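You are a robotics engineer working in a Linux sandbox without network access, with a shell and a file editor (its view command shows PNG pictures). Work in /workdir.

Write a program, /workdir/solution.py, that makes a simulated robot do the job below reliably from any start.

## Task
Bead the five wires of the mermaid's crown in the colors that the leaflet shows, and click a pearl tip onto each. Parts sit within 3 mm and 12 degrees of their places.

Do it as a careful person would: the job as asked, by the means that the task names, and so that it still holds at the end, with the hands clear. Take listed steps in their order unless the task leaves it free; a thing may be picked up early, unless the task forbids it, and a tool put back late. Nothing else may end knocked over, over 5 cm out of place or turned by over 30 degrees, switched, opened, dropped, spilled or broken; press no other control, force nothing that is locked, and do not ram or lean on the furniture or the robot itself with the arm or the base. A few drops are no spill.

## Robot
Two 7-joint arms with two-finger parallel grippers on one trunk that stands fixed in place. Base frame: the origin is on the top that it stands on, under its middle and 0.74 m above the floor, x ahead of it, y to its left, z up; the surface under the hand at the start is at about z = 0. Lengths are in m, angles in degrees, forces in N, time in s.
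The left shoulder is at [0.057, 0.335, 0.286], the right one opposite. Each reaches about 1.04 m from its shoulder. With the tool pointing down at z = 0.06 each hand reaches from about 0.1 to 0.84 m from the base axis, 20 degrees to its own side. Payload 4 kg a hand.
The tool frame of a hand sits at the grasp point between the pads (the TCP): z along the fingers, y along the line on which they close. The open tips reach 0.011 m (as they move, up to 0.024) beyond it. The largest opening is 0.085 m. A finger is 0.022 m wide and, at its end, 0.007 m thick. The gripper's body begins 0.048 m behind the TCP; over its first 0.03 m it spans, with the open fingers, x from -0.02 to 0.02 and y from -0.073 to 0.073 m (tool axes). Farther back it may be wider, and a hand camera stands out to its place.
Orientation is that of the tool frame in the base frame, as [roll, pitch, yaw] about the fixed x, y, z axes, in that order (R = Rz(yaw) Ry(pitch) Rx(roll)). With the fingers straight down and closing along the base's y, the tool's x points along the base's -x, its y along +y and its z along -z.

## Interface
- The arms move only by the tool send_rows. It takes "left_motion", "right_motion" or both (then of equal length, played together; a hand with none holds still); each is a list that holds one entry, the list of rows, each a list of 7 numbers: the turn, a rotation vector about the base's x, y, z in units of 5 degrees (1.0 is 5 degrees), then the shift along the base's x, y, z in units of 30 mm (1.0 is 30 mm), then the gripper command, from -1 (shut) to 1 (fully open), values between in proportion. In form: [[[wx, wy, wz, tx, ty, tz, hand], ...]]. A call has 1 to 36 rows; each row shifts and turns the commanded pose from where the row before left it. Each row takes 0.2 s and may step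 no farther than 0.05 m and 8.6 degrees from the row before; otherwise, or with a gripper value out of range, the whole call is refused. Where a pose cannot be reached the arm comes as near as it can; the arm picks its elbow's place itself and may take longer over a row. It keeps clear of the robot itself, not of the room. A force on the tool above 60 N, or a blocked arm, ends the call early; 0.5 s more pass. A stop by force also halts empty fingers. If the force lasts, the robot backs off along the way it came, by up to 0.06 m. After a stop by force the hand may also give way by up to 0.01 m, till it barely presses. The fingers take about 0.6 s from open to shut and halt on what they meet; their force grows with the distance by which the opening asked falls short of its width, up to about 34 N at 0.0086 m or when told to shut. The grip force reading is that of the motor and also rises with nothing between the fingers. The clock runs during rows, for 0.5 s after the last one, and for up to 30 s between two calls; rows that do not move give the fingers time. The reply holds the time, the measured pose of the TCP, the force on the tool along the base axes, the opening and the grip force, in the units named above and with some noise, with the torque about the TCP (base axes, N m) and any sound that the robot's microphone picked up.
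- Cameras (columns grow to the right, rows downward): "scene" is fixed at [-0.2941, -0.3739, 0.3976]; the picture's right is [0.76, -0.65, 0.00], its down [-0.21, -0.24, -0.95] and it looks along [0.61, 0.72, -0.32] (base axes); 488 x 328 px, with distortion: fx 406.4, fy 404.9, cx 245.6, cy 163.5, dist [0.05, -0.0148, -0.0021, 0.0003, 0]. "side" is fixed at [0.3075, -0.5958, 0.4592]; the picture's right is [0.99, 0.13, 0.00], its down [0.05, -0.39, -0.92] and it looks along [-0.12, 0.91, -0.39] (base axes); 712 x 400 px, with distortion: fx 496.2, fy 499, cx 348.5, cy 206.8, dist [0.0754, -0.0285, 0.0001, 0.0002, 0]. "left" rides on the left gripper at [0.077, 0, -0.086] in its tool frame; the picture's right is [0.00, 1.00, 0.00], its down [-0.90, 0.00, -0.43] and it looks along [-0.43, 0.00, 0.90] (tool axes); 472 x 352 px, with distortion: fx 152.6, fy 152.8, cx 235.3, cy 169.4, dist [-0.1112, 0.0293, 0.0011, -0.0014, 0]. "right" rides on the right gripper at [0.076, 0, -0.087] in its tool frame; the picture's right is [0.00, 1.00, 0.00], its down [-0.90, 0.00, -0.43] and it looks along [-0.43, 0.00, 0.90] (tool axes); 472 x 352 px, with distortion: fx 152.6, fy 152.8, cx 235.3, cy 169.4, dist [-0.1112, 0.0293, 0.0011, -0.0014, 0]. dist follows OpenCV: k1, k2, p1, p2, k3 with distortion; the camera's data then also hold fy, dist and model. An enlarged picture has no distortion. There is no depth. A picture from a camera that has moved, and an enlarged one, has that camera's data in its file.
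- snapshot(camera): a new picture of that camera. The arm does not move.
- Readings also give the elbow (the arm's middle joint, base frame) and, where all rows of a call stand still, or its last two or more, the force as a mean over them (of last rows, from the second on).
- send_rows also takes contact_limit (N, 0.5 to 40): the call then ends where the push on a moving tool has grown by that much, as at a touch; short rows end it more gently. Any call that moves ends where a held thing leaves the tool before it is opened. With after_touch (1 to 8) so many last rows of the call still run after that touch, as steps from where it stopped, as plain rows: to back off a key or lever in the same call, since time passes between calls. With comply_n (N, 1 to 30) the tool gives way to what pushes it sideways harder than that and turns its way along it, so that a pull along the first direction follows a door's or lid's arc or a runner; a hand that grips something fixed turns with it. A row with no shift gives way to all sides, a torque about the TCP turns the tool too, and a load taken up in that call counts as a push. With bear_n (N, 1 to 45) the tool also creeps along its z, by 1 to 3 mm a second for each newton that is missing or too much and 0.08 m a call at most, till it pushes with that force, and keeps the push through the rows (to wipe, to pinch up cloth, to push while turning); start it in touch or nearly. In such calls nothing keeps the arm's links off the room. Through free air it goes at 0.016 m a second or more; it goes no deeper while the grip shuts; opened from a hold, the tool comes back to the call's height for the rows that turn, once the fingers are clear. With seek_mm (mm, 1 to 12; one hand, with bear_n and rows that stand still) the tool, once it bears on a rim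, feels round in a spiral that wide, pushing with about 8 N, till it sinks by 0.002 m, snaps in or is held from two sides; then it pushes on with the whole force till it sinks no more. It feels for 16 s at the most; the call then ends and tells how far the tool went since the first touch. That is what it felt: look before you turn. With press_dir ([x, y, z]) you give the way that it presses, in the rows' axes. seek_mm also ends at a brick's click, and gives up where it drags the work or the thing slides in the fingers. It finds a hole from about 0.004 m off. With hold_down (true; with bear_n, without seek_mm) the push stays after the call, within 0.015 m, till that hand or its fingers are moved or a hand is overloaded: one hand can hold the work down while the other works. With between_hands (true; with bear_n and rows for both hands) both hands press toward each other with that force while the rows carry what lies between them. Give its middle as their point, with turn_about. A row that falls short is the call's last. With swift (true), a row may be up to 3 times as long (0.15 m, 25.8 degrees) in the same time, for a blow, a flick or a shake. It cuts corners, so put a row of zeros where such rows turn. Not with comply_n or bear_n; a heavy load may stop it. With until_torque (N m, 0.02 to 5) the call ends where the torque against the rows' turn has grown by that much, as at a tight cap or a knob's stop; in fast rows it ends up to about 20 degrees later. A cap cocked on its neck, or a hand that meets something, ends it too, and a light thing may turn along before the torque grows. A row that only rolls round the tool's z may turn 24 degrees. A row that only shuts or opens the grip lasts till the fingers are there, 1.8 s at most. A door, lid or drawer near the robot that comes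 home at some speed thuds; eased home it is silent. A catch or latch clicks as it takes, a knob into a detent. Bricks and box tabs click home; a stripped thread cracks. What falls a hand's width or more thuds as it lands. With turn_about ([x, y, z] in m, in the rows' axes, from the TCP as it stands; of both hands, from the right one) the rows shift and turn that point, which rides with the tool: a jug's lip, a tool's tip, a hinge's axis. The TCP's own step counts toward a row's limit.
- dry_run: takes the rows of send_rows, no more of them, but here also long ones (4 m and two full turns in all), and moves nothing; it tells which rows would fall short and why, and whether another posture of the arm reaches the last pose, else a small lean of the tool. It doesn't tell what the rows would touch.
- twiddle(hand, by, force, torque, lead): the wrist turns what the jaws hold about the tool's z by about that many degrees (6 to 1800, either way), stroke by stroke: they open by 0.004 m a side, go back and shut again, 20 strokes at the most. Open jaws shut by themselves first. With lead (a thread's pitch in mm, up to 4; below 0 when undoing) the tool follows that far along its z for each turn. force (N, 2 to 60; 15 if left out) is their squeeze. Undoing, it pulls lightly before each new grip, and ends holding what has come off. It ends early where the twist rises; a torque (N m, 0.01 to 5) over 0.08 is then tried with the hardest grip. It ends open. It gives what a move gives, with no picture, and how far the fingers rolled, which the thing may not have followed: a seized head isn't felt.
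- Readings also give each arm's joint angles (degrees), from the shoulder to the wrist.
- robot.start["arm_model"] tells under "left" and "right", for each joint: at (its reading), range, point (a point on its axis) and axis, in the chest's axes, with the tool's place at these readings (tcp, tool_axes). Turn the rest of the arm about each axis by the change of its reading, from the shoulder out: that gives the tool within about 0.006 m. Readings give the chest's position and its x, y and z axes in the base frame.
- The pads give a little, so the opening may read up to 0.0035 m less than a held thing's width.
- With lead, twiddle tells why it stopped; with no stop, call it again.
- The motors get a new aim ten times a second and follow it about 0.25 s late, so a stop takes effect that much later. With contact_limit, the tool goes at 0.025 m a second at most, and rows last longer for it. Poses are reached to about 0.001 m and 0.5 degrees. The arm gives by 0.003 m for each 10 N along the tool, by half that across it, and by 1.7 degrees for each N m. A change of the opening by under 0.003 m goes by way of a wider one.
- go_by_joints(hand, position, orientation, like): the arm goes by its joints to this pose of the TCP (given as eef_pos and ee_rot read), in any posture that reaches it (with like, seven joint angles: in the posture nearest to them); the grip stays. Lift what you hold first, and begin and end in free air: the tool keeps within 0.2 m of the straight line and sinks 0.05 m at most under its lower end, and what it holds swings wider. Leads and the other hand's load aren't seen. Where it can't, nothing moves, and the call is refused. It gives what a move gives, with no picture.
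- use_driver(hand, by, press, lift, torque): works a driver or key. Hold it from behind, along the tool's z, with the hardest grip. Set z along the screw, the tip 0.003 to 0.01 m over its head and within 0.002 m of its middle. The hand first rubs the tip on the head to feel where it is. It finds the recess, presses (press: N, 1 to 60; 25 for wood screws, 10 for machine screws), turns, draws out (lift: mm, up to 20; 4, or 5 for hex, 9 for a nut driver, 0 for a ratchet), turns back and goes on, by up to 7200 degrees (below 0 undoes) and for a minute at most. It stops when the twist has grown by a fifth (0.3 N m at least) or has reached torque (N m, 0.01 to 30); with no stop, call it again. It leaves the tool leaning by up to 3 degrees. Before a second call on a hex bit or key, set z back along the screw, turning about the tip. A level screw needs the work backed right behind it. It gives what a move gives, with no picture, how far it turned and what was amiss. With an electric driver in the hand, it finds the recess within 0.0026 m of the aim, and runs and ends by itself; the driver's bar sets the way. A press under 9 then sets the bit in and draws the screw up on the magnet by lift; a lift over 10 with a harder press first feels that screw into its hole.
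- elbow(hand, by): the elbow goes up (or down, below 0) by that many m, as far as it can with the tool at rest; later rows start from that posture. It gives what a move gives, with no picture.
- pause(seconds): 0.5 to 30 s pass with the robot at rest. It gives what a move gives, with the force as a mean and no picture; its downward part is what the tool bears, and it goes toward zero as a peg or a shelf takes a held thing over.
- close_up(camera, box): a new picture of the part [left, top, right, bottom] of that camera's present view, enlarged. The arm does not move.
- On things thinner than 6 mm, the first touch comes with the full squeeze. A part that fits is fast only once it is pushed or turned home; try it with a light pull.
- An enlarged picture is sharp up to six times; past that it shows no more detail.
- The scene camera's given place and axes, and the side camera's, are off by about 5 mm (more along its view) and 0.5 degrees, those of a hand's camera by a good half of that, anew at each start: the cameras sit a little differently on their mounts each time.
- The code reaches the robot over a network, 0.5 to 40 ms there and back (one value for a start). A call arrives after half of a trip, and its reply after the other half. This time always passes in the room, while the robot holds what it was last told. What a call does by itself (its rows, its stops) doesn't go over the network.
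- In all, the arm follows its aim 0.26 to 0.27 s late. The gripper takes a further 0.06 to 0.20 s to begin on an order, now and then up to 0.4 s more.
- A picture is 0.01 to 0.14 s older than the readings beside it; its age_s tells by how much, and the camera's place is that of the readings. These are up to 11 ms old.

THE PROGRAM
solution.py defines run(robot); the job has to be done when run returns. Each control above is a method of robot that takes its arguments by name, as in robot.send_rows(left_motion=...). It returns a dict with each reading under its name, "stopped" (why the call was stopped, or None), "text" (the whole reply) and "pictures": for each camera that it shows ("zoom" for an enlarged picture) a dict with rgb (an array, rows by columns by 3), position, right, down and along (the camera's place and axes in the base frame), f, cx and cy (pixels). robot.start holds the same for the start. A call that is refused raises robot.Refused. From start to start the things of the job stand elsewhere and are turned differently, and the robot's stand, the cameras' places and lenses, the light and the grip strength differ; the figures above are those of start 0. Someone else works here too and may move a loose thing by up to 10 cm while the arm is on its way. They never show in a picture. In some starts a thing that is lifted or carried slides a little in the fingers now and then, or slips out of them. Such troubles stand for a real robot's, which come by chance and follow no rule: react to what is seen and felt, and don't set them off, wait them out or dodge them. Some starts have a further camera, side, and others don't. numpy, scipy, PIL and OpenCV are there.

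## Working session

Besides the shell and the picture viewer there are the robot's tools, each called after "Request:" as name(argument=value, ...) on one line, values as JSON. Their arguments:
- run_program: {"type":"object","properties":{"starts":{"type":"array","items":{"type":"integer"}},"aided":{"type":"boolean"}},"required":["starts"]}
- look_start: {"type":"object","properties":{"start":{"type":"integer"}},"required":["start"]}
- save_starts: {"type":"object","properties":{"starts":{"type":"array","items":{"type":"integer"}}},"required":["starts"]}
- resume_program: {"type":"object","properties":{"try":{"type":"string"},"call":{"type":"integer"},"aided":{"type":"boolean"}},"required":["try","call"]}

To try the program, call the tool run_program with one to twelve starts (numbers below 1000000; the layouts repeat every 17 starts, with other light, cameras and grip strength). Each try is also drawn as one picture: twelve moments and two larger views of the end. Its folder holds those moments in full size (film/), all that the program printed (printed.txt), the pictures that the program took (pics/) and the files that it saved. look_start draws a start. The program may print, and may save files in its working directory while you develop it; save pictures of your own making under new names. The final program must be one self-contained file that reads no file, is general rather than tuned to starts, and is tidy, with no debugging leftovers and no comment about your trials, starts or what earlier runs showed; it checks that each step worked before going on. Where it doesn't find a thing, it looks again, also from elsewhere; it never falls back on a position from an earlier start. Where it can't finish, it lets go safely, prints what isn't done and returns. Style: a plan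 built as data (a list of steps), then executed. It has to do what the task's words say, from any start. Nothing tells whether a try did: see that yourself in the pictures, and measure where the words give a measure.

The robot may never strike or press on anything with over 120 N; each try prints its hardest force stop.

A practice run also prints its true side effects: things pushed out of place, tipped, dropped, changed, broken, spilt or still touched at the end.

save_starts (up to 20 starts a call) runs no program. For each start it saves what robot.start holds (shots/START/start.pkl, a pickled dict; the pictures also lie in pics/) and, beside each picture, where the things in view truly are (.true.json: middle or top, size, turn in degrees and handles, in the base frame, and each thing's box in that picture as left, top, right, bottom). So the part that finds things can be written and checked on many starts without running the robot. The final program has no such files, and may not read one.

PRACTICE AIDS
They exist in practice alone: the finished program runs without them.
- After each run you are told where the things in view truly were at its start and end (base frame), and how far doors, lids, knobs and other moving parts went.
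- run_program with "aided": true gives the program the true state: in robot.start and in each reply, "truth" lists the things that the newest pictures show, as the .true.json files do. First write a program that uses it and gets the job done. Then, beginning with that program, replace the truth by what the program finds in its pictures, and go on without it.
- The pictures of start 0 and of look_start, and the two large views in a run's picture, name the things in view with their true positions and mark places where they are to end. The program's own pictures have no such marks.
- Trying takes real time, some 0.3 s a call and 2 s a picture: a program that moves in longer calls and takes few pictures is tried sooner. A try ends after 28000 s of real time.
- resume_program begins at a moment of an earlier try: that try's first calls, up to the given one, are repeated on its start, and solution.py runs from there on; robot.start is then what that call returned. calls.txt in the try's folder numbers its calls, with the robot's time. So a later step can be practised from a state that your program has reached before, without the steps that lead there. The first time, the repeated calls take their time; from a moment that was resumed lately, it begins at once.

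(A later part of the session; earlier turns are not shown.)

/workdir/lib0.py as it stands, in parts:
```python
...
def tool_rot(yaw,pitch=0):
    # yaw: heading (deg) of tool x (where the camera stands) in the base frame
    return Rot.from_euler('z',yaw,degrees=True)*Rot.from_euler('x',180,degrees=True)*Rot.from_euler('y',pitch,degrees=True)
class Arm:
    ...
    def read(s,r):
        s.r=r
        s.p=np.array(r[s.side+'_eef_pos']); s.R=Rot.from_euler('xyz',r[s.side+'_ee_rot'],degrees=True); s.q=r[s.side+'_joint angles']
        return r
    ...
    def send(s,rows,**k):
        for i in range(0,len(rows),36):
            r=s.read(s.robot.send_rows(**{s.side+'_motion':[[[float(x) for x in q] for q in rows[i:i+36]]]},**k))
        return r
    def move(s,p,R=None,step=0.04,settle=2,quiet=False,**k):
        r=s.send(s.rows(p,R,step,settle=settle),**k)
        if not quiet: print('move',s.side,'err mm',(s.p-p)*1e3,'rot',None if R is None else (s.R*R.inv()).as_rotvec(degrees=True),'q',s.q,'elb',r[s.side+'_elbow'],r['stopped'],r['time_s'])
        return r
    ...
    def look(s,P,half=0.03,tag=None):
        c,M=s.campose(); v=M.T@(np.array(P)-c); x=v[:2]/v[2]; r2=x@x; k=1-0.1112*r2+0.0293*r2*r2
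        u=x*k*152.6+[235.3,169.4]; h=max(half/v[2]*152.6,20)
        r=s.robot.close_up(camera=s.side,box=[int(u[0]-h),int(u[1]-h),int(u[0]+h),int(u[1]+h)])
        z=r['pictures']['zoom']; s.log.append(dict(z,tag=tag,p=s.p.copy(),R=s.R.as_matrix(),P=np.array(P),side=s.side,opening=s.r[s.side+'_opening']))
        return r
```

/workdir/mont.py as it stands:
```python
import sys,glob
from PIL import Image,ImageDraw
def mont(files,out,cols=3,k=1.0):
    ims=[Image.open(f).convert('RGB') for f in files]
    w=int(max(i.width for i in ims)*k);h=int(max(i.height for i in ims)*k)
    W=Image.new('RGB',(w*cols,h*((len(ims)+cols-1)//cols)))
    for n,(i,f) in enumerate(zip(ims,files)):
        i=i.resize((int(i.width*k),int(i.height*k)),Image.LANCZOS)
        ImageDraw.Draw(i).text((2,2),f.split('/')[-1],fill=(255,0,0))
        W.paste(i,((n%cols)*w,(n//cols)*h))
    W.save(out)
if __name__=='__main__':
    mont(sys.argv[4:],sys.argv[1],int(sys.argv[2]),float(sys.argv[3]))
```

Request:
run_program(starts=[0])

```text
start 0: the program ran to its end; ended at 87 s after 70 calls; force stops 0; side effects: none; picture: runs/004_start0/film.png
truly, at the start (base frame, m): purple bead middle [0.123, 0.171, 0.007], turned -155.0 degrees; teal bead middle [0.179, 0.345, 0.008], turned -61.0 degrees; yellow bead middle [0.385, 0.347, 0.01], turned -146.0 degrees; purple bead middle [0.223, -0.004, 0.012], turned -174.0 degrees; yellow bead middle [0.234, 0.24, 0.005], turned -87.0 degrees; teal bead middle [0.515, 0.497, 0.008], turned 123.0 degrees; yellow bead middle [0.3, 0.31, 0.005], turned 43.0 degrees; pink bead middle [0.192, -0.071, 0.006], turned 51.0 degrees; teal bead middle [0.398, -0.053, 0.013], turned 89.0 degrees; yellow bead middle [0.185, 0.129,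 0.005], turned -8.0 degrees; purple bead middle [0.476, 0.448, 0.012], turned 124.0 degrees; purple bead middle [0.448, 0.43, 0.012], turned 74.0 degrees; pearl tip middle [0.482, 0.403, 0.009], turned -170.0 degrees; pearl tip middle [0.21, 0.173, 0.009], turned -125.0 degrees; pearl tip middle [0.355, 0.011, 0.014], turned 128.0 degrees; pearl tip middle [0.203, 0.071, 0.007], turned -74.0 degrees
truly, at the end (base frame, m): purple bead middle [0.123, 0.171, 0.007], turned -155.0 degrees; teal bead middle [0.179, 0.345, 0.008], turned -61.0 degrees; yellow bead middle [0.385, 0.347, 0.01], turned -146.0 degrees; purple bead middle [0.223, -0.004, 0.012], turned -174.0 degrees; yellow bead middle [0.234, 0.24, 0.005], turned -87.0 degrees; teal bead middle [0.515, 0.497, 0.008], turned 123.0 degrees; yellow bead middle [0.3, 0.31, 0.005], turned 43.0 degrees; pink bead middle [0.192, -0.071, 0.006], turned 51.0 degrees; teal bead middle [0.398, -0.053, 0.013], turned 89.0 degrees; yellow bead middle [0.185, 0.129, 0.005], turned -8.0 degrees; purple bead middle [0.476, 0.448, 0.012], turned 124.0 degrees; purple bead middle [0.448, 0.43, 0.012], turned 74.0 degrees; pearl tip middle [0.482, 0.403, 0.009], turned -170.0 degrees; pearl tip middle [0.21, 0.173, 0.009], turned -125.0 degrees; pearl tip middle [0.355, 0.011, 0.014], turned 128.0 degrees; pearl tip middle [0.203, 0.071, 0.007], turned -74.0 degrees
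61.9
step cmd [ 0.3  0.3 12. ] err [-0.2 -0.3 -1.3] [ 0.1  0.1 -0.2] [-2.9, 8.9, -37.0, 130.8, 8.1, 42.5, -39.5] 63.2
step cmd [0.3 0.3 4. ] err [-0.3 -0.2 -1.1] [ 0.1  0.1 -0.2] [-2.1, 10.1, -36.5, 131.6, 9.3, 40.7, -40.9] 64.6
step cmd [0.3 0.3 3. ] err [-0.2  0.1 -1. ] [ 0.1  0.1 -0.2] [-2.0, 10.3, -36.5, 131.7, 9.5, 40.5, -41.1] 65.8
step cmd [0.3 0.3 2. ] err [ 0.4  0.9 -1.1] [ 0.1  0.1 -0.2] [-2.1, 10.5, -36.3, 131.8, 9.7, 40.3, -41.1] 66.9
step cmd [0.3 0.3 1. ] err [ 0.4  0.7 -1. ] [ 0.1  0.1 -0.2] [-2.0, 10.6, -36.3, 131.9, 9.9, 40.0, -41.3] 68.1
step cmd [0.3 0.3 0. ] err [-0.3  0.  -1. ] [ 0.1  0.1 -0.2] [-1.7, 10.8, -36.2, 132.1, 10.0, 39.8, -41.7] 69.2
step cmd [0.6 0.6 0. ] err [-0.5 -0.3 -1. ] [ 0.1  0.1 -0.2] [-1.7, 10.8, -36.2, 132.1, 10.0, 39.8, -41.7] 70.4
step cmd [ 0.6  0.6 12. ] err [-0.8  0.7 -1.1] [ 0.1  0.1 -0.2] [-3.1, 8.7, -36.8, 130.9, 7.9, 42.4, -39.0] 71.8
step cmd [0.6 0.6 4. ] err [-0.4  0.6 -0.5] [ 0.1  0.1 -0.2] [-2.3, 10.0, -36.3, 131.6, 9.1, 40.8, -40.4] 73.1
step cmd [0.6 0.6 3. ] err [-0.3  0.7 -0.3] [ 0.1  0.1 -0.2] [-2.2, 10.1, -36.3, 131.7, 9.3, 40.6, -40.6] 74.3
step cmd [0.6 0.6 2. ] err [-0.4  0.9 -0.3] [ 0.1  0.1 -0.2] [-2.1, 10.3, -36.2, 131.8, 9.5, 40.4, -40.8] 75.4
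step cmd [0.6 0.6 1. ] err [-1.1  0.1 -0.3] [ 0.1  0.1 -0.2] [-1.8, 10.4, -36.2, 132.0, 9.6, 40.1, -41.2] 76.6
step cmd [0.6 0.6 0. ] err [-0.7 -0.1 -0.8] [ 0.1  0.1 -0.2] [-1.6, 10.7, -36.1, 132.1, 9.9, 39.8, -41.5] 77.7
step cmd [0.9 0.9 0. ] err [-0.4  0.4 -0.9] [ 0.1  0.1 -0.2] [-1.8, 10.7, -36.0, 132.0, 9.9, 39.8, -41.3] 78.9
step cmd [ 0.9  0.9 -5. ] err [-0.8  0.8 -1.1] [ 0.1  0.1 -0.2] [-1.1, 11.5, -35.6, 132.7, 10.8, 38.6, -42.3] 79.9
step cmd [  0.9   0.9 -10. ] err [-0.6  0.6 -1.1] [ 0.1  0.1 -0.2] [-0.5, 12.3, -35.2, 133.1, 11.7, 37.5, -43.3] 80.8
step cmd [  0.9   0.9 -15. ] err [-0.8  0.8 -0.7] [ 0.1  0.1 -0.2] [0.1, 13.1, -34.7, 133.6, 12.6, 36.4, -44.2] 81.8
step cmd [  0.9   0.9 -20. ] err [-0.7  0.  -0.9] [ 0.2  0.1 -0.2] [1.0, 13.9, -34.2, 134.1, 13.7, 35.3, -45.6] 82.7
step cmd [  0.9   0.9 -25. ] err [-1.  -0.3 -1. ] [ 0.1  0.1 -0.2] [1.8, 14.8, -33.6, 134.6, 14.7, 34.0, -46.6] 83.7
step cmd [  0.9   0.9 -30. ] err [ 0.3 -0.1 -1. ] [ 0.2  0.1 -0.2] [2.6, 15.7, -32.8, 134.9, 15.7, 33.0, -47.5] 84.7
step cmd [  0.9   0.9 -35. ] err [ 0.3 -0.5 -0.9] [ 0.1  0.1 -0.2] [3.3, 16.5, -32.1, 135.3, 16.7, 31.9, -48.6] 85.6
step cmd [  0.9   0.9 -40. ] err [-0.1  0.  -0.4] [ 0.1  0.1 -0.2] [4.1, 17.2, -31.4, 135.8, 17.7, 30.7, -49.5] 86.6
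```

```bash
cd /workdir; cat runs/004*/printed.txt | sed 's/  */ /g'
```

```text
arr cmd [0. 0. 0.] err [-2.4 0. -0.2] [0.3 0.1 0.1] [-1.8, 10.5, -36.8, 132.2, 10.1, 40.0, -42.4] 8.8
wait cmd [0. 0. 0.] err [-2. 0.5 0.5] [ 0.1 -0. -0.2] [-2.2, 10.3, -36.9, 132.2, 9.8, 40.0, -41.6] 9.8
wait cmd [0. 0. 0.] err [-2.2 0.6 0.3] [ 0.1 0.1 -0.2] [-2.2, 10.4, -36.9, 132.2, 9.8, 40.0, -41.6] 10.7
wait cmd [0. 0. 0.] err [-2.2 0.6 0.3] [ 0.1 0.1 -0.2] [-2.2, 10.4, -36.9, 132.2, 9.8, 40.0, -41.6] 11.7
step cmd [0.3 0. 0. ] err [-1.8 1.3 0.4] [ 0.1 0.1 -0.2] [-2.4, 10.4, -36.8, 132.2, 9.8, 40.0, -41.4] 12.8
step cmd [0.6 0. 0. ] err [-1.4 0.6 0.1] [ 0.1 0.1 -0.2] [-2.2, 10.5, -36.8, 132.1, 9.9, 40.0, -41.6] 14.0
step cmd [0.9 0. 0. ] err [-1. 0. 0.3] [ 0.1 0.1 -0.2] [-2.1, 10.7, -36.8, 131.9, 10.0, 40.1, -41.7] 15.2
step cmd [1.2 0. 0. ] err [-0.6 0.6 -0.1] [ 0.1 0.1 -0.2] [-2.3, 10.7, -36.7, 131.9, 10.0, 40.1, -41.5] 16.3
step cmd [1.5 0. 0. ] err [-1. 0.6 0. ] [ 0.1 0.1 -0.2] [-2.3, 10.7, -36.7, 131.9, 10.0, 40.1, -41.5] 17.5
step cmd [1.8 0. 0. ] err [-1.6 0.7 -0.8] [ 0.1 0.1 -0.2] [-2.1, 10.8, -36.6, 132.0, 10.2, 39.8, -41.7] 18.6
step cmd [2.1 0. 0. ] err [-1.9 0.7 -0.8] [ 0.1 0.1 -0.2] [-2.1, 10.8, -36.6, 132.0, 10.2, 39.8, -41.7] 19.8
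step cmd [2.4 0. 0. ] err [-1.1 0.3 -1. ] [ 0.1 0.1 -0.2] [-2.0, 11.0, -36.6, 131.9, 10.3, 39.9, -41.9] 20.9
step cmd [2.7 0. 0. ] err [-1.4 0.3 -1. ] [ 0.1 0.1 -0.2] [-2.0, 11.0, -36.6, 131.9, 10.3, 39.9, -41.9] 22.1
step cmd [3. 0. 0.] err [-0.3 0. 0. ] [ 0.1 0.1 -0.2] [-2.2, 11.0, -36.6, 131.6, 10.2, 40.2, -41.6] 23.3
step cmd [2.7 0. 0. ] err [-0. 0. 0.] [ 0.1 0.1 -0.2] [-2.2, 11.0, -36.6, 131.6, 10.2, 40.2, -41.6] 24.4
step cmd [2.4 0. 0. ] err [ 0.3 0.2 -1.1] [ 0.1 0.1 -0.2] [-2.0, 11.1, -36.5, 131.7, 10.4, 39.9, -41.8] 25.6
step cmd [2.1 0. 0. ] err [-0.8 0.3 -1. ] [ 0.1 0.1 -0.2] [-2.0, 11.0, -36.6, 131.9, 10.3, 39.9, -41.9] 26.7
step cmd [1.8 0. 0. ] err [-0.5 0.3 -1.1] [ 0.1 0.1 -0.2] [-2.0, 11.0, -36.6, 131.9, 10.3, 39.9, -41.9] 27.9
step cmd [1.5 0. 0. ] err [-0.2 0.3 -1.1] [ 0.1 0.1 -0.2] [-2.0, 11.0, -36.6, 131.9, 10.3, 39.9, -41.9] 29.1
step cmd [1.2 0. 0. ] err [ 0.1 0.3 -1.1] [ 0.1 0.1 -0.2] [-2.0, 11.0, -36.6, 131.9, 10.3, 39.9, -41.9] 30.2
step cmd [0.9 0. 0. ] err [ 0.4 0.3 -1.1] [ 0.1 0.1 -0.2] [-2.0, 11.0, -36.6, 131.9, 10.3, 39.9, -41.9] 31.4
step cmd [0.6 0. 0. ] err [ 0.7 0.3 -1.1] [ 0.1 0.1 -0.2] [-2.0, 11.0, -36.6, 131.9, 10.3, 39.9, -41.9] 32.5
step cmd [0.3 0. 0. ] err [-0.2 0.1 -0.9] [ 0.1 0.1 -0.2] [-1.9, 10.8, -36.6, 132.0, 10.2, 39.8, -41.9] 33.7
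step cmd [0. 0. 0.] err [ 0.1 0.1 -0.9] [ 0.1 0.1 -0.2] [-1.9, 10.8, -36.6, 132.0, 10.2, 39.8, -41.9] 34.9
step cmd [0. 0.3 0. ] err [ 0.1 -0.2 -0.9] [ 0.1 0.1 -0.2] [-1.9, 10.8, -36.6, 132.0, 10.2, 39.8, -41.9] 36.0
step cmd [0. 0.6 0. ] err [-0.2 0.8 -0.9] [ 0.1 0.1 -0.2] [-2.2, 10.7, -36.6, 132.2, 10.1, 39.8, -41.6] 37.2
step cmd [0. 0.9 0. ] err [-0.2 0.5 -1. ] [ 0.1 0.1 -0.2] [-2.2, 10.7, -36.6, 132.2, 10.1, 39.8, -41.6] 38.3
step cmd [0. 1.2 0. ] err [-0.2 0.2 -0.9] [ 0.1 0.1 -0.2] [-2.2, 10.7, -36.6, 132.2, 10.1, 39.8, -41.6] 39.5
step cmd [0. 1.5 0. ] err [-0.2 0.4 -0.7] [ 0.1 0.1 -0.2] [-2.3, 10.6, -36.6, 132.2, 10.0, 39.8, -41.4] 40.6
step cmd [0. 1.8 0. ] err [-0.2 0.1 -0.6] [ 0.1 0.1 -0.2] [-2.3, 10.6, -36.6, 132.2, 10.0, 39.8, -41.4] 41.8
step cmd [0. 2.1 0. ] err [-0.2 -0.2 -0.6] [ 0.1 0.1 -0.2] [-2.3, 10.6, -36.6, 132.2, 10.0, 39.8, -41.4] 43.0
step cmd [0. 2.4 0. ] err [-0.9 0.2 -0.7] [ 0.1 0.1 -0.2] [-2.4, 10.5, -36.6, 132.3, 9.9, 39.8, -41.2] 44.1
step cmd [0. 2.1 0. ] err [-0.9 0.5 -0.8] [ 0.1 0.1 -0.2] [-2.4, 10.5, -36.6, 132.3, 9.9, 39.8, -41.2] 45.3
step cmd [0. 1.8 0. ] err [-0.9 0.7 -0.8] [ 0.1 0.1 -0.2] [-2.4, 10.5, -36.6, 132.3, 9.9, 39.8, -41.2] 46.4
step cmd [0. 1.5 0. ] err [-0.4 0.3 -0.7] [ 0.1 0.1 -0.2] [-2.3, 10.7, -36.6, 132.2, 10.0, 39.8, -41.4] 47.6
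step cmd [0. 1.2 0. ] err [-0.3 0.6 -0.7] [ 0.1 0.1 -0.2] [-2.3, 10.6, -36.6, 132.2, 10.0, 39.8, -41.4] 48.7
step cmd [0. 0.9 0. ] err [-0.4 0.9 -0.7] [ 0.1 0.1 -0.2] [-2.3, 10.6, -36.6, 132.2, 10.0, 39.8, -41.4] 49.9
step cmd [0. 0.6 0. ] err [ 0. -0.2 -0.9] [ 0.1 0.1 -0.2] [-2.0, 10.8, -36.6, 132.1, 10.1, 39.8, -41.7] 51.0
step cmd [0. 0.3 0. ] err [ 0. 0.1 -0.8] [ 0.1 0.1 -0.2] [-2.0, 10.8, -36.6, 132.1, 10.1, 39.8, -41.7] 52.2
step cmd [0. 0. 0.] err [ 0. 0.4 -0.8] [ 0.1 0.1 -0.2] [-2.0, 10.8, -36.6, 132.1, 10.1, 39.8, -41.7] 53.4
step cmd [ 0. 0. 12.] err [-1.1 1. -0.9] [ 0.1 0.1 -0.2] [-3.3, 8.6, -37.2, 131.0, 7.8, 42.5, -39.2] 54.7
step cmd [0. 0. 4.] err [-1. 1.1 -0.1] [ 0.1 0.1 -0.2] [-2.5, 9.9, -36.8, 131.8, 9.1, 40.8, -40.7] 56.1
step cmd [0. 0. 3.] err [-0.8 0.9 -0.7] [ 0.1 0.1 -0.2] [-2.3, 10.1, -36.7, 131.9, 9.4, 40.5, -40.9] 57.2
step cmd [0. 0. 2.] err [-0.9 0.9 -0.7] [ 0.1 0.1 -0.2] [-2.2, 10.3, -36.6, 132.0, 9.6, 40.3, -41.1] 58.4
step cmd [0. 0. 1.] err [ 0.1 0.3 -0.6] [ 0.1 0.1 -0.2] [-2.0, 10.6, -36.5, 131.9, 9.9, 40.1, -41.5] 59.5
step cmd [0. 0. 0.] err [-0.1 0.2 -0.7] [ 0.1 0.1 -0.2] [-1.8, 10.7, -36.4, 132.0, 10.1, 39.9, -41.7] 60.7
step cmd [0.3 0.3 0. ] err [ 0.1 -0.3 -1. ] [ 0.1 0.1 -0.2] [-1.8, 10.8, -36.4, 132.0, 10.2, 39.8, -41.8] 61.9
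step cmd [ 0.3 0.3 12. ] err [-0.2 -0.3 -1.3] [ 0.1 0.1 -0.2] [-2.9, 8.9, -37.0, 130.8, 8.1, 42.5, -39.5] 63.2
step cmd [0.3 0.3 4. ] err [-0.3 -0.2 -1.1] [ 0.1 0.1 -0.2] [-2.1, 10.1, -36.5, 131.6, 9.3, 40.7, -40.9] 64.6
step cmd [0.3 0.3 3. ] err [-0.2 0.1 -1. ] [ 0.1 0.1 -0.2] [-2.0, 10.3, -36.5, 131.7, 9.5, 40.5, -41.1] 65.8
step cmd [0.3 0.3 2. ] err [ 0.4 0.9 -1.1] [ 0.1 0.1 -0.2] [-2.1, 10.5, -36.3, 131.8, 9.7, 40.3, -41.1] 66.9
step cmd [0.3 0.3 1. ] err [ 0.4 0.7 -1. ] [ 0.1 0.1 -0.2] [-2.0, 10.6, -36.3, 131.9, 9.9, 40.0, -41.3] 68.1
step cmd [0.3 0.3 0. ] err [-0.3 0. -1. ] [ 0.1 0.1 -0.2] [-1.7, 10.8, -36.2, 132.1, 10.0, 39.8, -41.7] 69.2
step cmd [0.6 0.6 0. ] err [-0.5 -0.3 -1. ] [ 0.1 0.1 -0.2] [-1.7, 10.8, -36.2, 132.1, 10.0, 39.8, -41.7] 70.4
step cmd [ 0.6 0.6 12. ] err [-0.8 0.7 -1.1] [ 0.1 0.1 -0.2] [-3.1, 8.7, -36.8, 130.9, 7.9, 42.4, -39.0] 71.8
step cmd [0.6 0.6 4. ] err [-0.4 0.6 -0.5] [ 0.1 0.1 -0.2] [-2.3, 10.0, -36.3, 131.6, 9.1, 40.8, -40.4] 73.1
step cmd [0.6 0.6 3. ] err [-0.3 0.7 -0.3] [ 0.1 0.1 -0.2] [-2.2, 10.1, -36.3, 131.7, 9.3, 40.6, -40.6] 74.3
step cmd [0.6 0.6 2. ] err [-0.4 0.9 -0.3] [ 0.1 0.1 -0.2] [-2.1, 10.3, -36.2, 131.8, 9.5, 40.4, -40.8] 75.4
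step cmd [0.6 0.6 1. ] err [-1.1 0.1 -0.3] [ 0.1 0.1 -0.2] [-1.8, 10.4, -36.2, 132.0, 9.6, 40.1, -41.2] 76.6
step cmd [0.6 0.6 0. ] err [-0.7 -0.1 -0.8] [ 0.1 0.1 -0.2] [-1.6, 10.7, -36.1, 132.1, 9.9, 39.8, -41.5] 77.7
step cmd [0.9 0.9 0. ] err [-0.4 0.4 -0.9] [ 0.1 0.1 -0.2] [-1.8, 10.7, -36.0, 132.0, 9.9, 39.8, -41.3] 78.9
step cmd [ 0.9 0.9 -5. ] err [-0.8 0.8 -1.1] [ 0.1 0.1 -0.2] [-1.1, 11.5, -35.6, 132.7, 10.8, 38.6, -42.3] 79.9
step cmd [ 0.9 0.9 -10. ] err [-0.6 0.6 -1.1] [ 0.1 0.1 -0.2] [-0.5, 12.3, -35.2, 133.1, 11.7, 37.5, -43.3] 80.8
step cmd [ 0.9 0.9 -15. ] err [-0.8 0.8 -0.7] [ 0.1 0.1 -0.2] [0.1, 13.1, -34.7, 133.6, 12.6, 36.4, -44.2] 81.8
step cmd [ 0.9 0.9 -20. ] err [-0.7 0. -0.9] [ 0.2 0.1 -0.2] [1.0, 13.9, -34.2, 134.1, 13.7, 35.3, -45.6] 82.7
step cmd [ 0.9 0.9 -25. ] err [-1. -0.3 -1. ] [ 0.1 0.1 -0.2] [1.8, 14.8, -33.6, 134.6, 14.7, 34.0, -46.6] 83.7
step cmd [ 0.9 0.9 -30. ] err [ 0.3 -0.1 -1. ] [ 0.2 0.1 -0.2] [2.6, 15.7, -32.8, 134.9, 15.7, 33.0, -47.5] 84.7
step cmd [ 0.9 0.9 -35. ] err [ 0.3 -0.5 -0.9] [ 0.1 0.1 -0.2] [3.3, 16.5, -32.1, 135.3, 16.7, 31.9, -48.6] 85.6
step cmd [ 0.9 0.9 -40. ] err [-0.1 0. -0.4] [ 0.1 0.1 -0.2] [4.1, 17.2, -31.4, 135.8, 17.7, 30.7, -49.5] 86.6
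```

```bash
cd /workdir
cat lib0.py > solution.py; cat >> solution.py <<'E'
def run(robot):
    L=Arm(robot,'left'); Rr=Arm(robot,'right')
    Rr.move([0.3,-0.4,0.32],quiet=True)
    L.move([0.33,0.3,0.26],tool_rot(90),quiet=True)
    def opening(w,n=4):
        L.grip=max(-1,min(1,w/0.0425-1)); r=L.send([[0]*6+[L.grip]]*n); print('open',w,r['left_opening'],r['left_grasp_force'],r['time_s'],r['stopped'])
    L.move([0.28,0.12,0.1],tool_rot(0),quiet=True)
    for w in (0.04,0.028,0.015,0.0):
        opening(w)
        L.move([0.27,0.12,0.04],tool_rot(0),quiet=True)
        r=L.move([0.27,0.12,0.005],tool_rot(0),step=0.002,contact_limit=3,quiet=True)
        print('touch',L.p,r['stopped'],r['left_wrist_force'])
        if w==0: print(r['text'])
        r=L.read(robot.pause(seconds=0.5)); print(L.p,r['left_wrist_force'])
        L.move([0.27,0.12,0.04],tool_rot(0))
    for name,P,h in (('yellow',[0.234,0.24,0],0.010),('pearl',[0.21,0.173,0],0.018),('purple',[0.223,-0.004,0.005],0.014),('pink',[0.192,-0.071,0],0.012),('teal',[0.398,-0.053,0.005],0.016)):
        P=np.array(P); c=P+[0,0,h/2]
        L.move([L.p[0],L.p[1],0.15],quiet=True)
        opening(0.03)
        L.move(P+[0,0,0.15],tool_rot(0),quiet=True)
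        L.move(P+[0,0,0.08],tool_rot(0),quiet=True); L.look(c,0.015,name)
        L.move(P+[0,0,0.08],tool_rot(90),quiet=True); L.look(c,0.015,name)
        L.move(P+[0,0,0.08],tool_rot(0),quiet=True)
        L.move(P+[-0.05,0,0.06],tool_rot(0,25),quiet=True); L.look(c,0.012,name)
        L.move(P+[0,0,0.05],tool_rot(0),quiet=True)
        L.move(P+[0,0,0.025],tool_rot(0)); L.look(c,0.012,name)
        opening(0); p=L.p.copy()
        L.move(P+[0,0,0.1],tool_rot(0),quiet=True); L.look(c+L.p-p,0.012,name+'_held')
        L.move(p+[0,0,0.0005],tool_rot(0),quiet=True)
        opening(0.03)
    L.move([L.p[0],L.p[1],0.15],quiet=True)
    pickle.dump(L.log,open('log.pkl','wb'))
E
```

```text
(no output)
```

Request:
run_program(starts=[0])

```text
start 0: the program ran to its end; ended at 154 s after 114 calls; force stops 0; side effects: none; picture: runs/005_start0/film.png
truly, at the start (base frame, m): purple bead middle [0.123, 0.171, 0.007], turned -155.0 degrees; teal bead middle [0.179, 0.345, 0.008], turned -61.0 degrees; yellow bead middle [0.385, 0.347, 0.01], turned -146.0 degrees; purple bead middle [0.223, -0.004, 0.012], turned -174.0 degrees; yellow bead middle [0.234, 0.24, 0.005], turned -87.0 degrees; teal bead middle [0.515, 0.497, 0.008], turned 123.0 degrees; yellow bead middle [0.3, 0.31, 0.005], turned 43.0 degrees; pink bead middle [0.192, -0.071, 0.006], turned 51.0 degrees; teal bead middle [0.398, -0.053, 0.013], turned 89.0 degrees; yellow bead middle [0.185, 0.129, 0.005], turned -8.0 degrees; purple bead middle [0.476, 0.448, 0.012], turned 124.0 degrees; purple bead middle [0.448, 0.43, 0.012], turned 74.0 degrees; pearl tip middle [0.482, 0.403, 0.009], turned -170.0 degrees; pearl tip middle [0.21, 0.173, 0.009], turned -125.0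 degrees; pearl tip middle [0.355, 0.011, 0.014], turned 128.0 degrees; pearl tip middle [0.203, 0.071, 0.007], turned -74.0 degrees
truly, at the end (base frame, m): purple bead middle [0.123, 0.171, 0.007], turned -155.0 degrees; teal bead middle [0.179, 0.345, 0.008], turned -61.0 degrees; yellow bead middle [0.385, 0.347, 0.01], turned -146.0 degrees; purple bead middle [0.225, -0.004, 0.012], turned -172.0 degrees; yellow bead middle [0.234, 0.24, 0.005], turned -87.0 degrees; teal bead middle [0.515, 0.497, 0.008], turned 123.0 degrees; yellow bead middle [0.3, 0.31, 0.005], turned 43.0 degrees; pink bead middle [0.191, -0.072, 0.006], turned 52.0 degrees; teal bead middle [0.4, -0.051, 0.013], turned 89.0 degrees; yellow bead middle [0.185, 0.129, 0.005], turned -8.0 degrees; purple bead middle [0.476, 0.448, 0.012], turned 124.0 degrees; purple bead middle [0.448, 0.43, 0.012], turned 74.0 degrees; pearl tip middle [0.482, 0.403, 0.009], turned -170.0 degrees; pearl tip middle [0.21, 0.173, 0.009], turned -125.0 degrees; pearl tip middle [0.355, 0.011, 0.014], turned 128.0 degrees; pearl tip middle [0.203, 0.071, 0.007], turned -74.0 degrees
topped in row 10 (left hand): the force on the tool changed by as much as was asked; the commanded pose now lies on the row's line, as far along as the tool got [-0.2, -0.6, 0.0]
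time_s: 37.1
left_eef_pos: [0.2684, 0.1216, 0.0238]
left_ee_rot: [-179.9, 0.1, 0.0]
left_wrist_force: [-0.2, -0.6, 0.0]
left_ft_torque: [-0.02, 0.0, -0.03]
left_opening: 0.0
left_grasp_force: 27.4
left_joint angles: [33.1, 34.0, -15.5, 134.3, 34.0, 15.4, -79.1]
left_elbow: [0.2598, 0.2046, 0.6345]
right_eef_pos: [0.2995, -0.4011, 0.3206]
right_ee_rot: [180.0, 0.0, -180.0]
right_wrist_force: [0.3, -0.2, -0.6]
right_ft_torque: [0.03, 0.03, 0.03]
right_opening: 0.085
right_grasp_force: 0.0
right_joint angles: [52.9, -17.7, 52.3, 112.3, 14.1, 79.0, 175.4]
right_elbow: [-0.0061, -0.4347, 0.688]
left joints allow a turn about the tool's z of: [300.0, -200.0]
chest position: [0.0, 0.0, 0.2859]
chest axes: [[1.0, 0.0, 0.0], [0.0, 1.0, 0.0], [0.0, 0.0, 1.0]]
stopped in row 10 (left hand): the force on the tool changed by as much as was asked; the commanded pose now lies on the row's line, as far along as the tool got
[0.269  0.121  0.0237] [0.1, -0.9, 0.2]
move left err mm [-0.3 -0.4  1.4] rot [ 0.1     0.1    -0.0001] q [30.0, 31.5, -19.6, 133.2, 31.4, 19.6, -76.8] elb [0.2506, 0.2246, 0.6444] None 39.3
open 0.03 0.0302 0.0 42.6 None
move left err mm [ 4.3 -3.1 64.8] rot [ 0.8907  0.7611 19.0941] q [-27.2, 46.4, -86.0, 144.7, 62.3, 54.2, -125.4] elb [0.3235, 0.4782, 0.5814] None 51.8
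open 0 0.0001 27.1 53.6 None
open 0.03 0.03 0.0 57.9 None
open 0.03 0.03 0.1 60.6 None
move left err mm [ 0.7 -2.7 30.1] rot [0.3997 0.3003 0.099 ] q [-3.0, 61.3, -85.9, 144.8, 74.9, 64.7, -137.3] elb [0.4264, 0.3585, 0.494] None 73.8
open 0 0.0001 27.5 75.6 None
open 0.03 0.03 0.0 80.2 None
open 0.03 0.03 0.1 83.1 None
move left err mm [-0.9 -0.5  0.1] rot [-0.0001  0.1     0.1   ] q [39.9, 41.5, -34.2, 119.7, 44.3, 32.1, -106.5] elb [0.276, 0.1578, 0.6038] None 98.0
open 0 0.0149 33.5 99.8 None
open 0.03 0.0304 0.1 104.2 None
open 0.03 0.0304 0.0 107.1 None
move left err mm [ 0.4 -0.1 -1.5] rot [ 0.1998 -0.2002 -0.0997] q [55.2, 43.1, -24.2, 110.3, 31.2, 33.3, -100.2] elb [0.2286, 0.097, 0.5953] None 121.3
open 0 0.014 33.8 122.9 None
open 0.03 0.0297 0.0 127.4 None
open 0.03 0.0297 0.0 130.6 None
move left err mm [ 0.9  0.  -0.2] rot [-0.2001 -0.0998 -0.1002] q [33.0, 49.7, -25.6, 91.9, 27.9, 44.7, -70.7] elb [0.3302, 0.1609, 0.5615] None 145.6
open 0 0.0157 33.9 147.4 None
open 0.03 0.0301 0.1 151.8 None
```

```bash
cd /workdir; cat runs/005*/printed.txt | sed 's/  */ /g' | cut -c1-200 | head -64; python3 mont.py v/a.png 5 0.85 $(ls runs/005*/pics/*.png | grep -v 000_)
```

```text
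open 0.04 0.0395 0.1 11.9 None
touch [0.2707 0.1203 0.0273] stopped in row 8 (left hand): the force on the tool changed by as much as was asked; the commanded pose now lies on the row's line, as far along as the tool got [0.0, 0.3,
[0.2707 0.1203 0.0273] [0.1, 0.2, 0.4]
move left err mm [ 0. -0.1 0.2] rot [-0.1 0.4 0.0003] q [28.8, 31.8, -20.7, 133.1, 32.2, 19.7, -77.3] elb [0.2565, 0.2291, 0.6447] None 17.6
open 0.028 0.0276 0.0 19.2 None
touch [0.2703 0.121 0.0284] stopped in row 7 (left hand): the force on the tool changed by as much as was asked; the commanded pose now lies on the row's line, as far along as the tool got [-0.7, 0.2,
[0.2703 0.1209 0.0285] [-0.2, 0.3, 0.9]
move left err mm [-1.2 0.5 0.1] rot [-0.1997 0.3002 -0.0995] q [29.3, 31.7, -20.1, 133.5, 32.2, 19.3, -77.3] elb [0.2571, 0.2293, 0.6466] None 24.6
open 0.015 0.0147 0.1 26.1 None
touch [0.271 0.1194 0.0293] stopped in row 8 (left hand): the force on the tool changed by as much as was asked; the commanded pose now lies on the row's line, as far along as the tool got [0.6, 0.5, 
[0.2709 0.1194 0.0293] [-0.1, 1.1, 0.4]
move left err mm [ 0.3 -0.8 -0.2] rot [ 0.1999 -0.1002 -0.0998] q [30.3, 31.7, -19.5, 133.1, 32.0, 19.6, -77.5] elb [0.2517, 0.2236, 0.6446] None 31.6
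open 0.0 0.0 27.8 33.4 None
touch [0.2684 0.1216 0.0238] stopped in row 10 (left hand): the force on the tool changed by as much as was asked; the commanded pose now lies on the row's line, as far along as the tool got [-0.2, -0
time_s: 37.1
left_eef_pos: [0.2684, 0.1216, 0.0238]
left_ee_rot: [-179.9, 0.1, 0.0]
left_wrist_force: [-0.2, -0.6, 0.0]
left_ft_torque: [-0.02, 0.0, -0.03]
left_opening: 0.0
left_grasp_force: 27.4
left_joint angles: [33.1, 34.0, -15.5, 134.3, 34.0, 15.4, -79.1]
left_elbow: [0.2598, 0.2046, 0.6345]
right_eef_pos: [0.2995, -0.4011, 0.3206]
right_ee_rot: [180.0, 0.0, -180.0]
right_wrist_force: [0.3, -0.2, -0.6]
right_ft_torque: [0.03, 0.03, 0.03]
right_opening: 0.085
right_grasp_force: 0.0
right_joint angles: [52.9, -17.7, 52.3, 112.3, 14.1, 79.0, 175.4]
right_elbow: [-0.0061, -0.4347, 0.688]
left joints allow a turn about the tool's z of: [300.0, -200.0]
chest position: [0.0, 0.0, 0.2859]
chest axes: [[1.0, 0.0, 0.0], [0.0, 1.0, 0.0], [0.0, 0.0, 1.0]]
stopped in row 10 (left hand): the force on the tool changed by as much as was asked; the commanded pose now lies on the row's line, as far along as the tool got
[0.269 0.121 0.0237] [0.1, -0.9, 0.2]
move left err mm [-0.3 -0.4 1.4] rot [ 0.1 0.1 -0.0001] q [30.0, 31.5, -19.6, 133.2, 31.4, 19.6, -76.8] elb [0.2506, 0.2246, 0.6444] None 39.3
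open 0.03 0.0302 0.0 42.6 None
move left err mm [ 4.3 -3.1 64.8] rot [ 0.8907 0.7611 19.0941] q [-27.2, 46.4, -86.0, 144.7, 62.3, 54.2, -125.4] elb [0.3235, 0.4782, 0.5814] None 51.8
open 0 0.0001 27.1 53.6 None
open 0.03 0.03 0.0 57.9 None
open 0.03 0.03 0.1 60.6 None
move left err mm [ 0.7 -2.7 30.1] rot [0.3997 0.3003 0.099 ] q [-3.0, 61.3, -85.9, 144.8, 74.9, 64.7, -137.3] elb [0.4264, 0.3585, 0.494] None 73.8
open 0 0.0001 27.5 75.6 None
open 0.03 0.03 0.0 80.2 None
open 0.03 0.03 0.1 83.1 None
move left err mm [-0.9 -0.5 0.1] rot [-0.0001 0.1 0.1 ] q [39.9, 41.5, -34.2, 119.7, 44.3, 32.1, -106.5] elb [0.276, 0.1578, 0.6038] None 98.0
open 0 0.0149 33.5 99.8 None
open 0.03 0.0304 0.1 104.2 None
open 0.03 0.0304 0.0 107.1 None
move left err mm [ 0.4 -0.1 -1.5] rot [ 0.1998 -0.2002 -0.0997] q [55.2, 43.1, -24.2, 110.3, 31.2, 33.3, -100.2] elb [0.2286, 0.097, 0.5953] None 121.3
open 0 0.014 33.8 122.9 None
open 0.03 0.0297 0.0 127.4 None
open 0.03 0.0297 0.0 130.6 None
move left err mm [ 0.9 0. -0.2] rot [-0.2001 -0.0998 -0.1002] q [33.0, 49.7, -25.6, 91.9, 27.9, 44.7, -70.7] elb [0.3302, 0.1609, 0.5615] None 145.6
open 0 0.0157 33.9 147.4 None
open 0.03 0.0301 0.1 151.8 None
```

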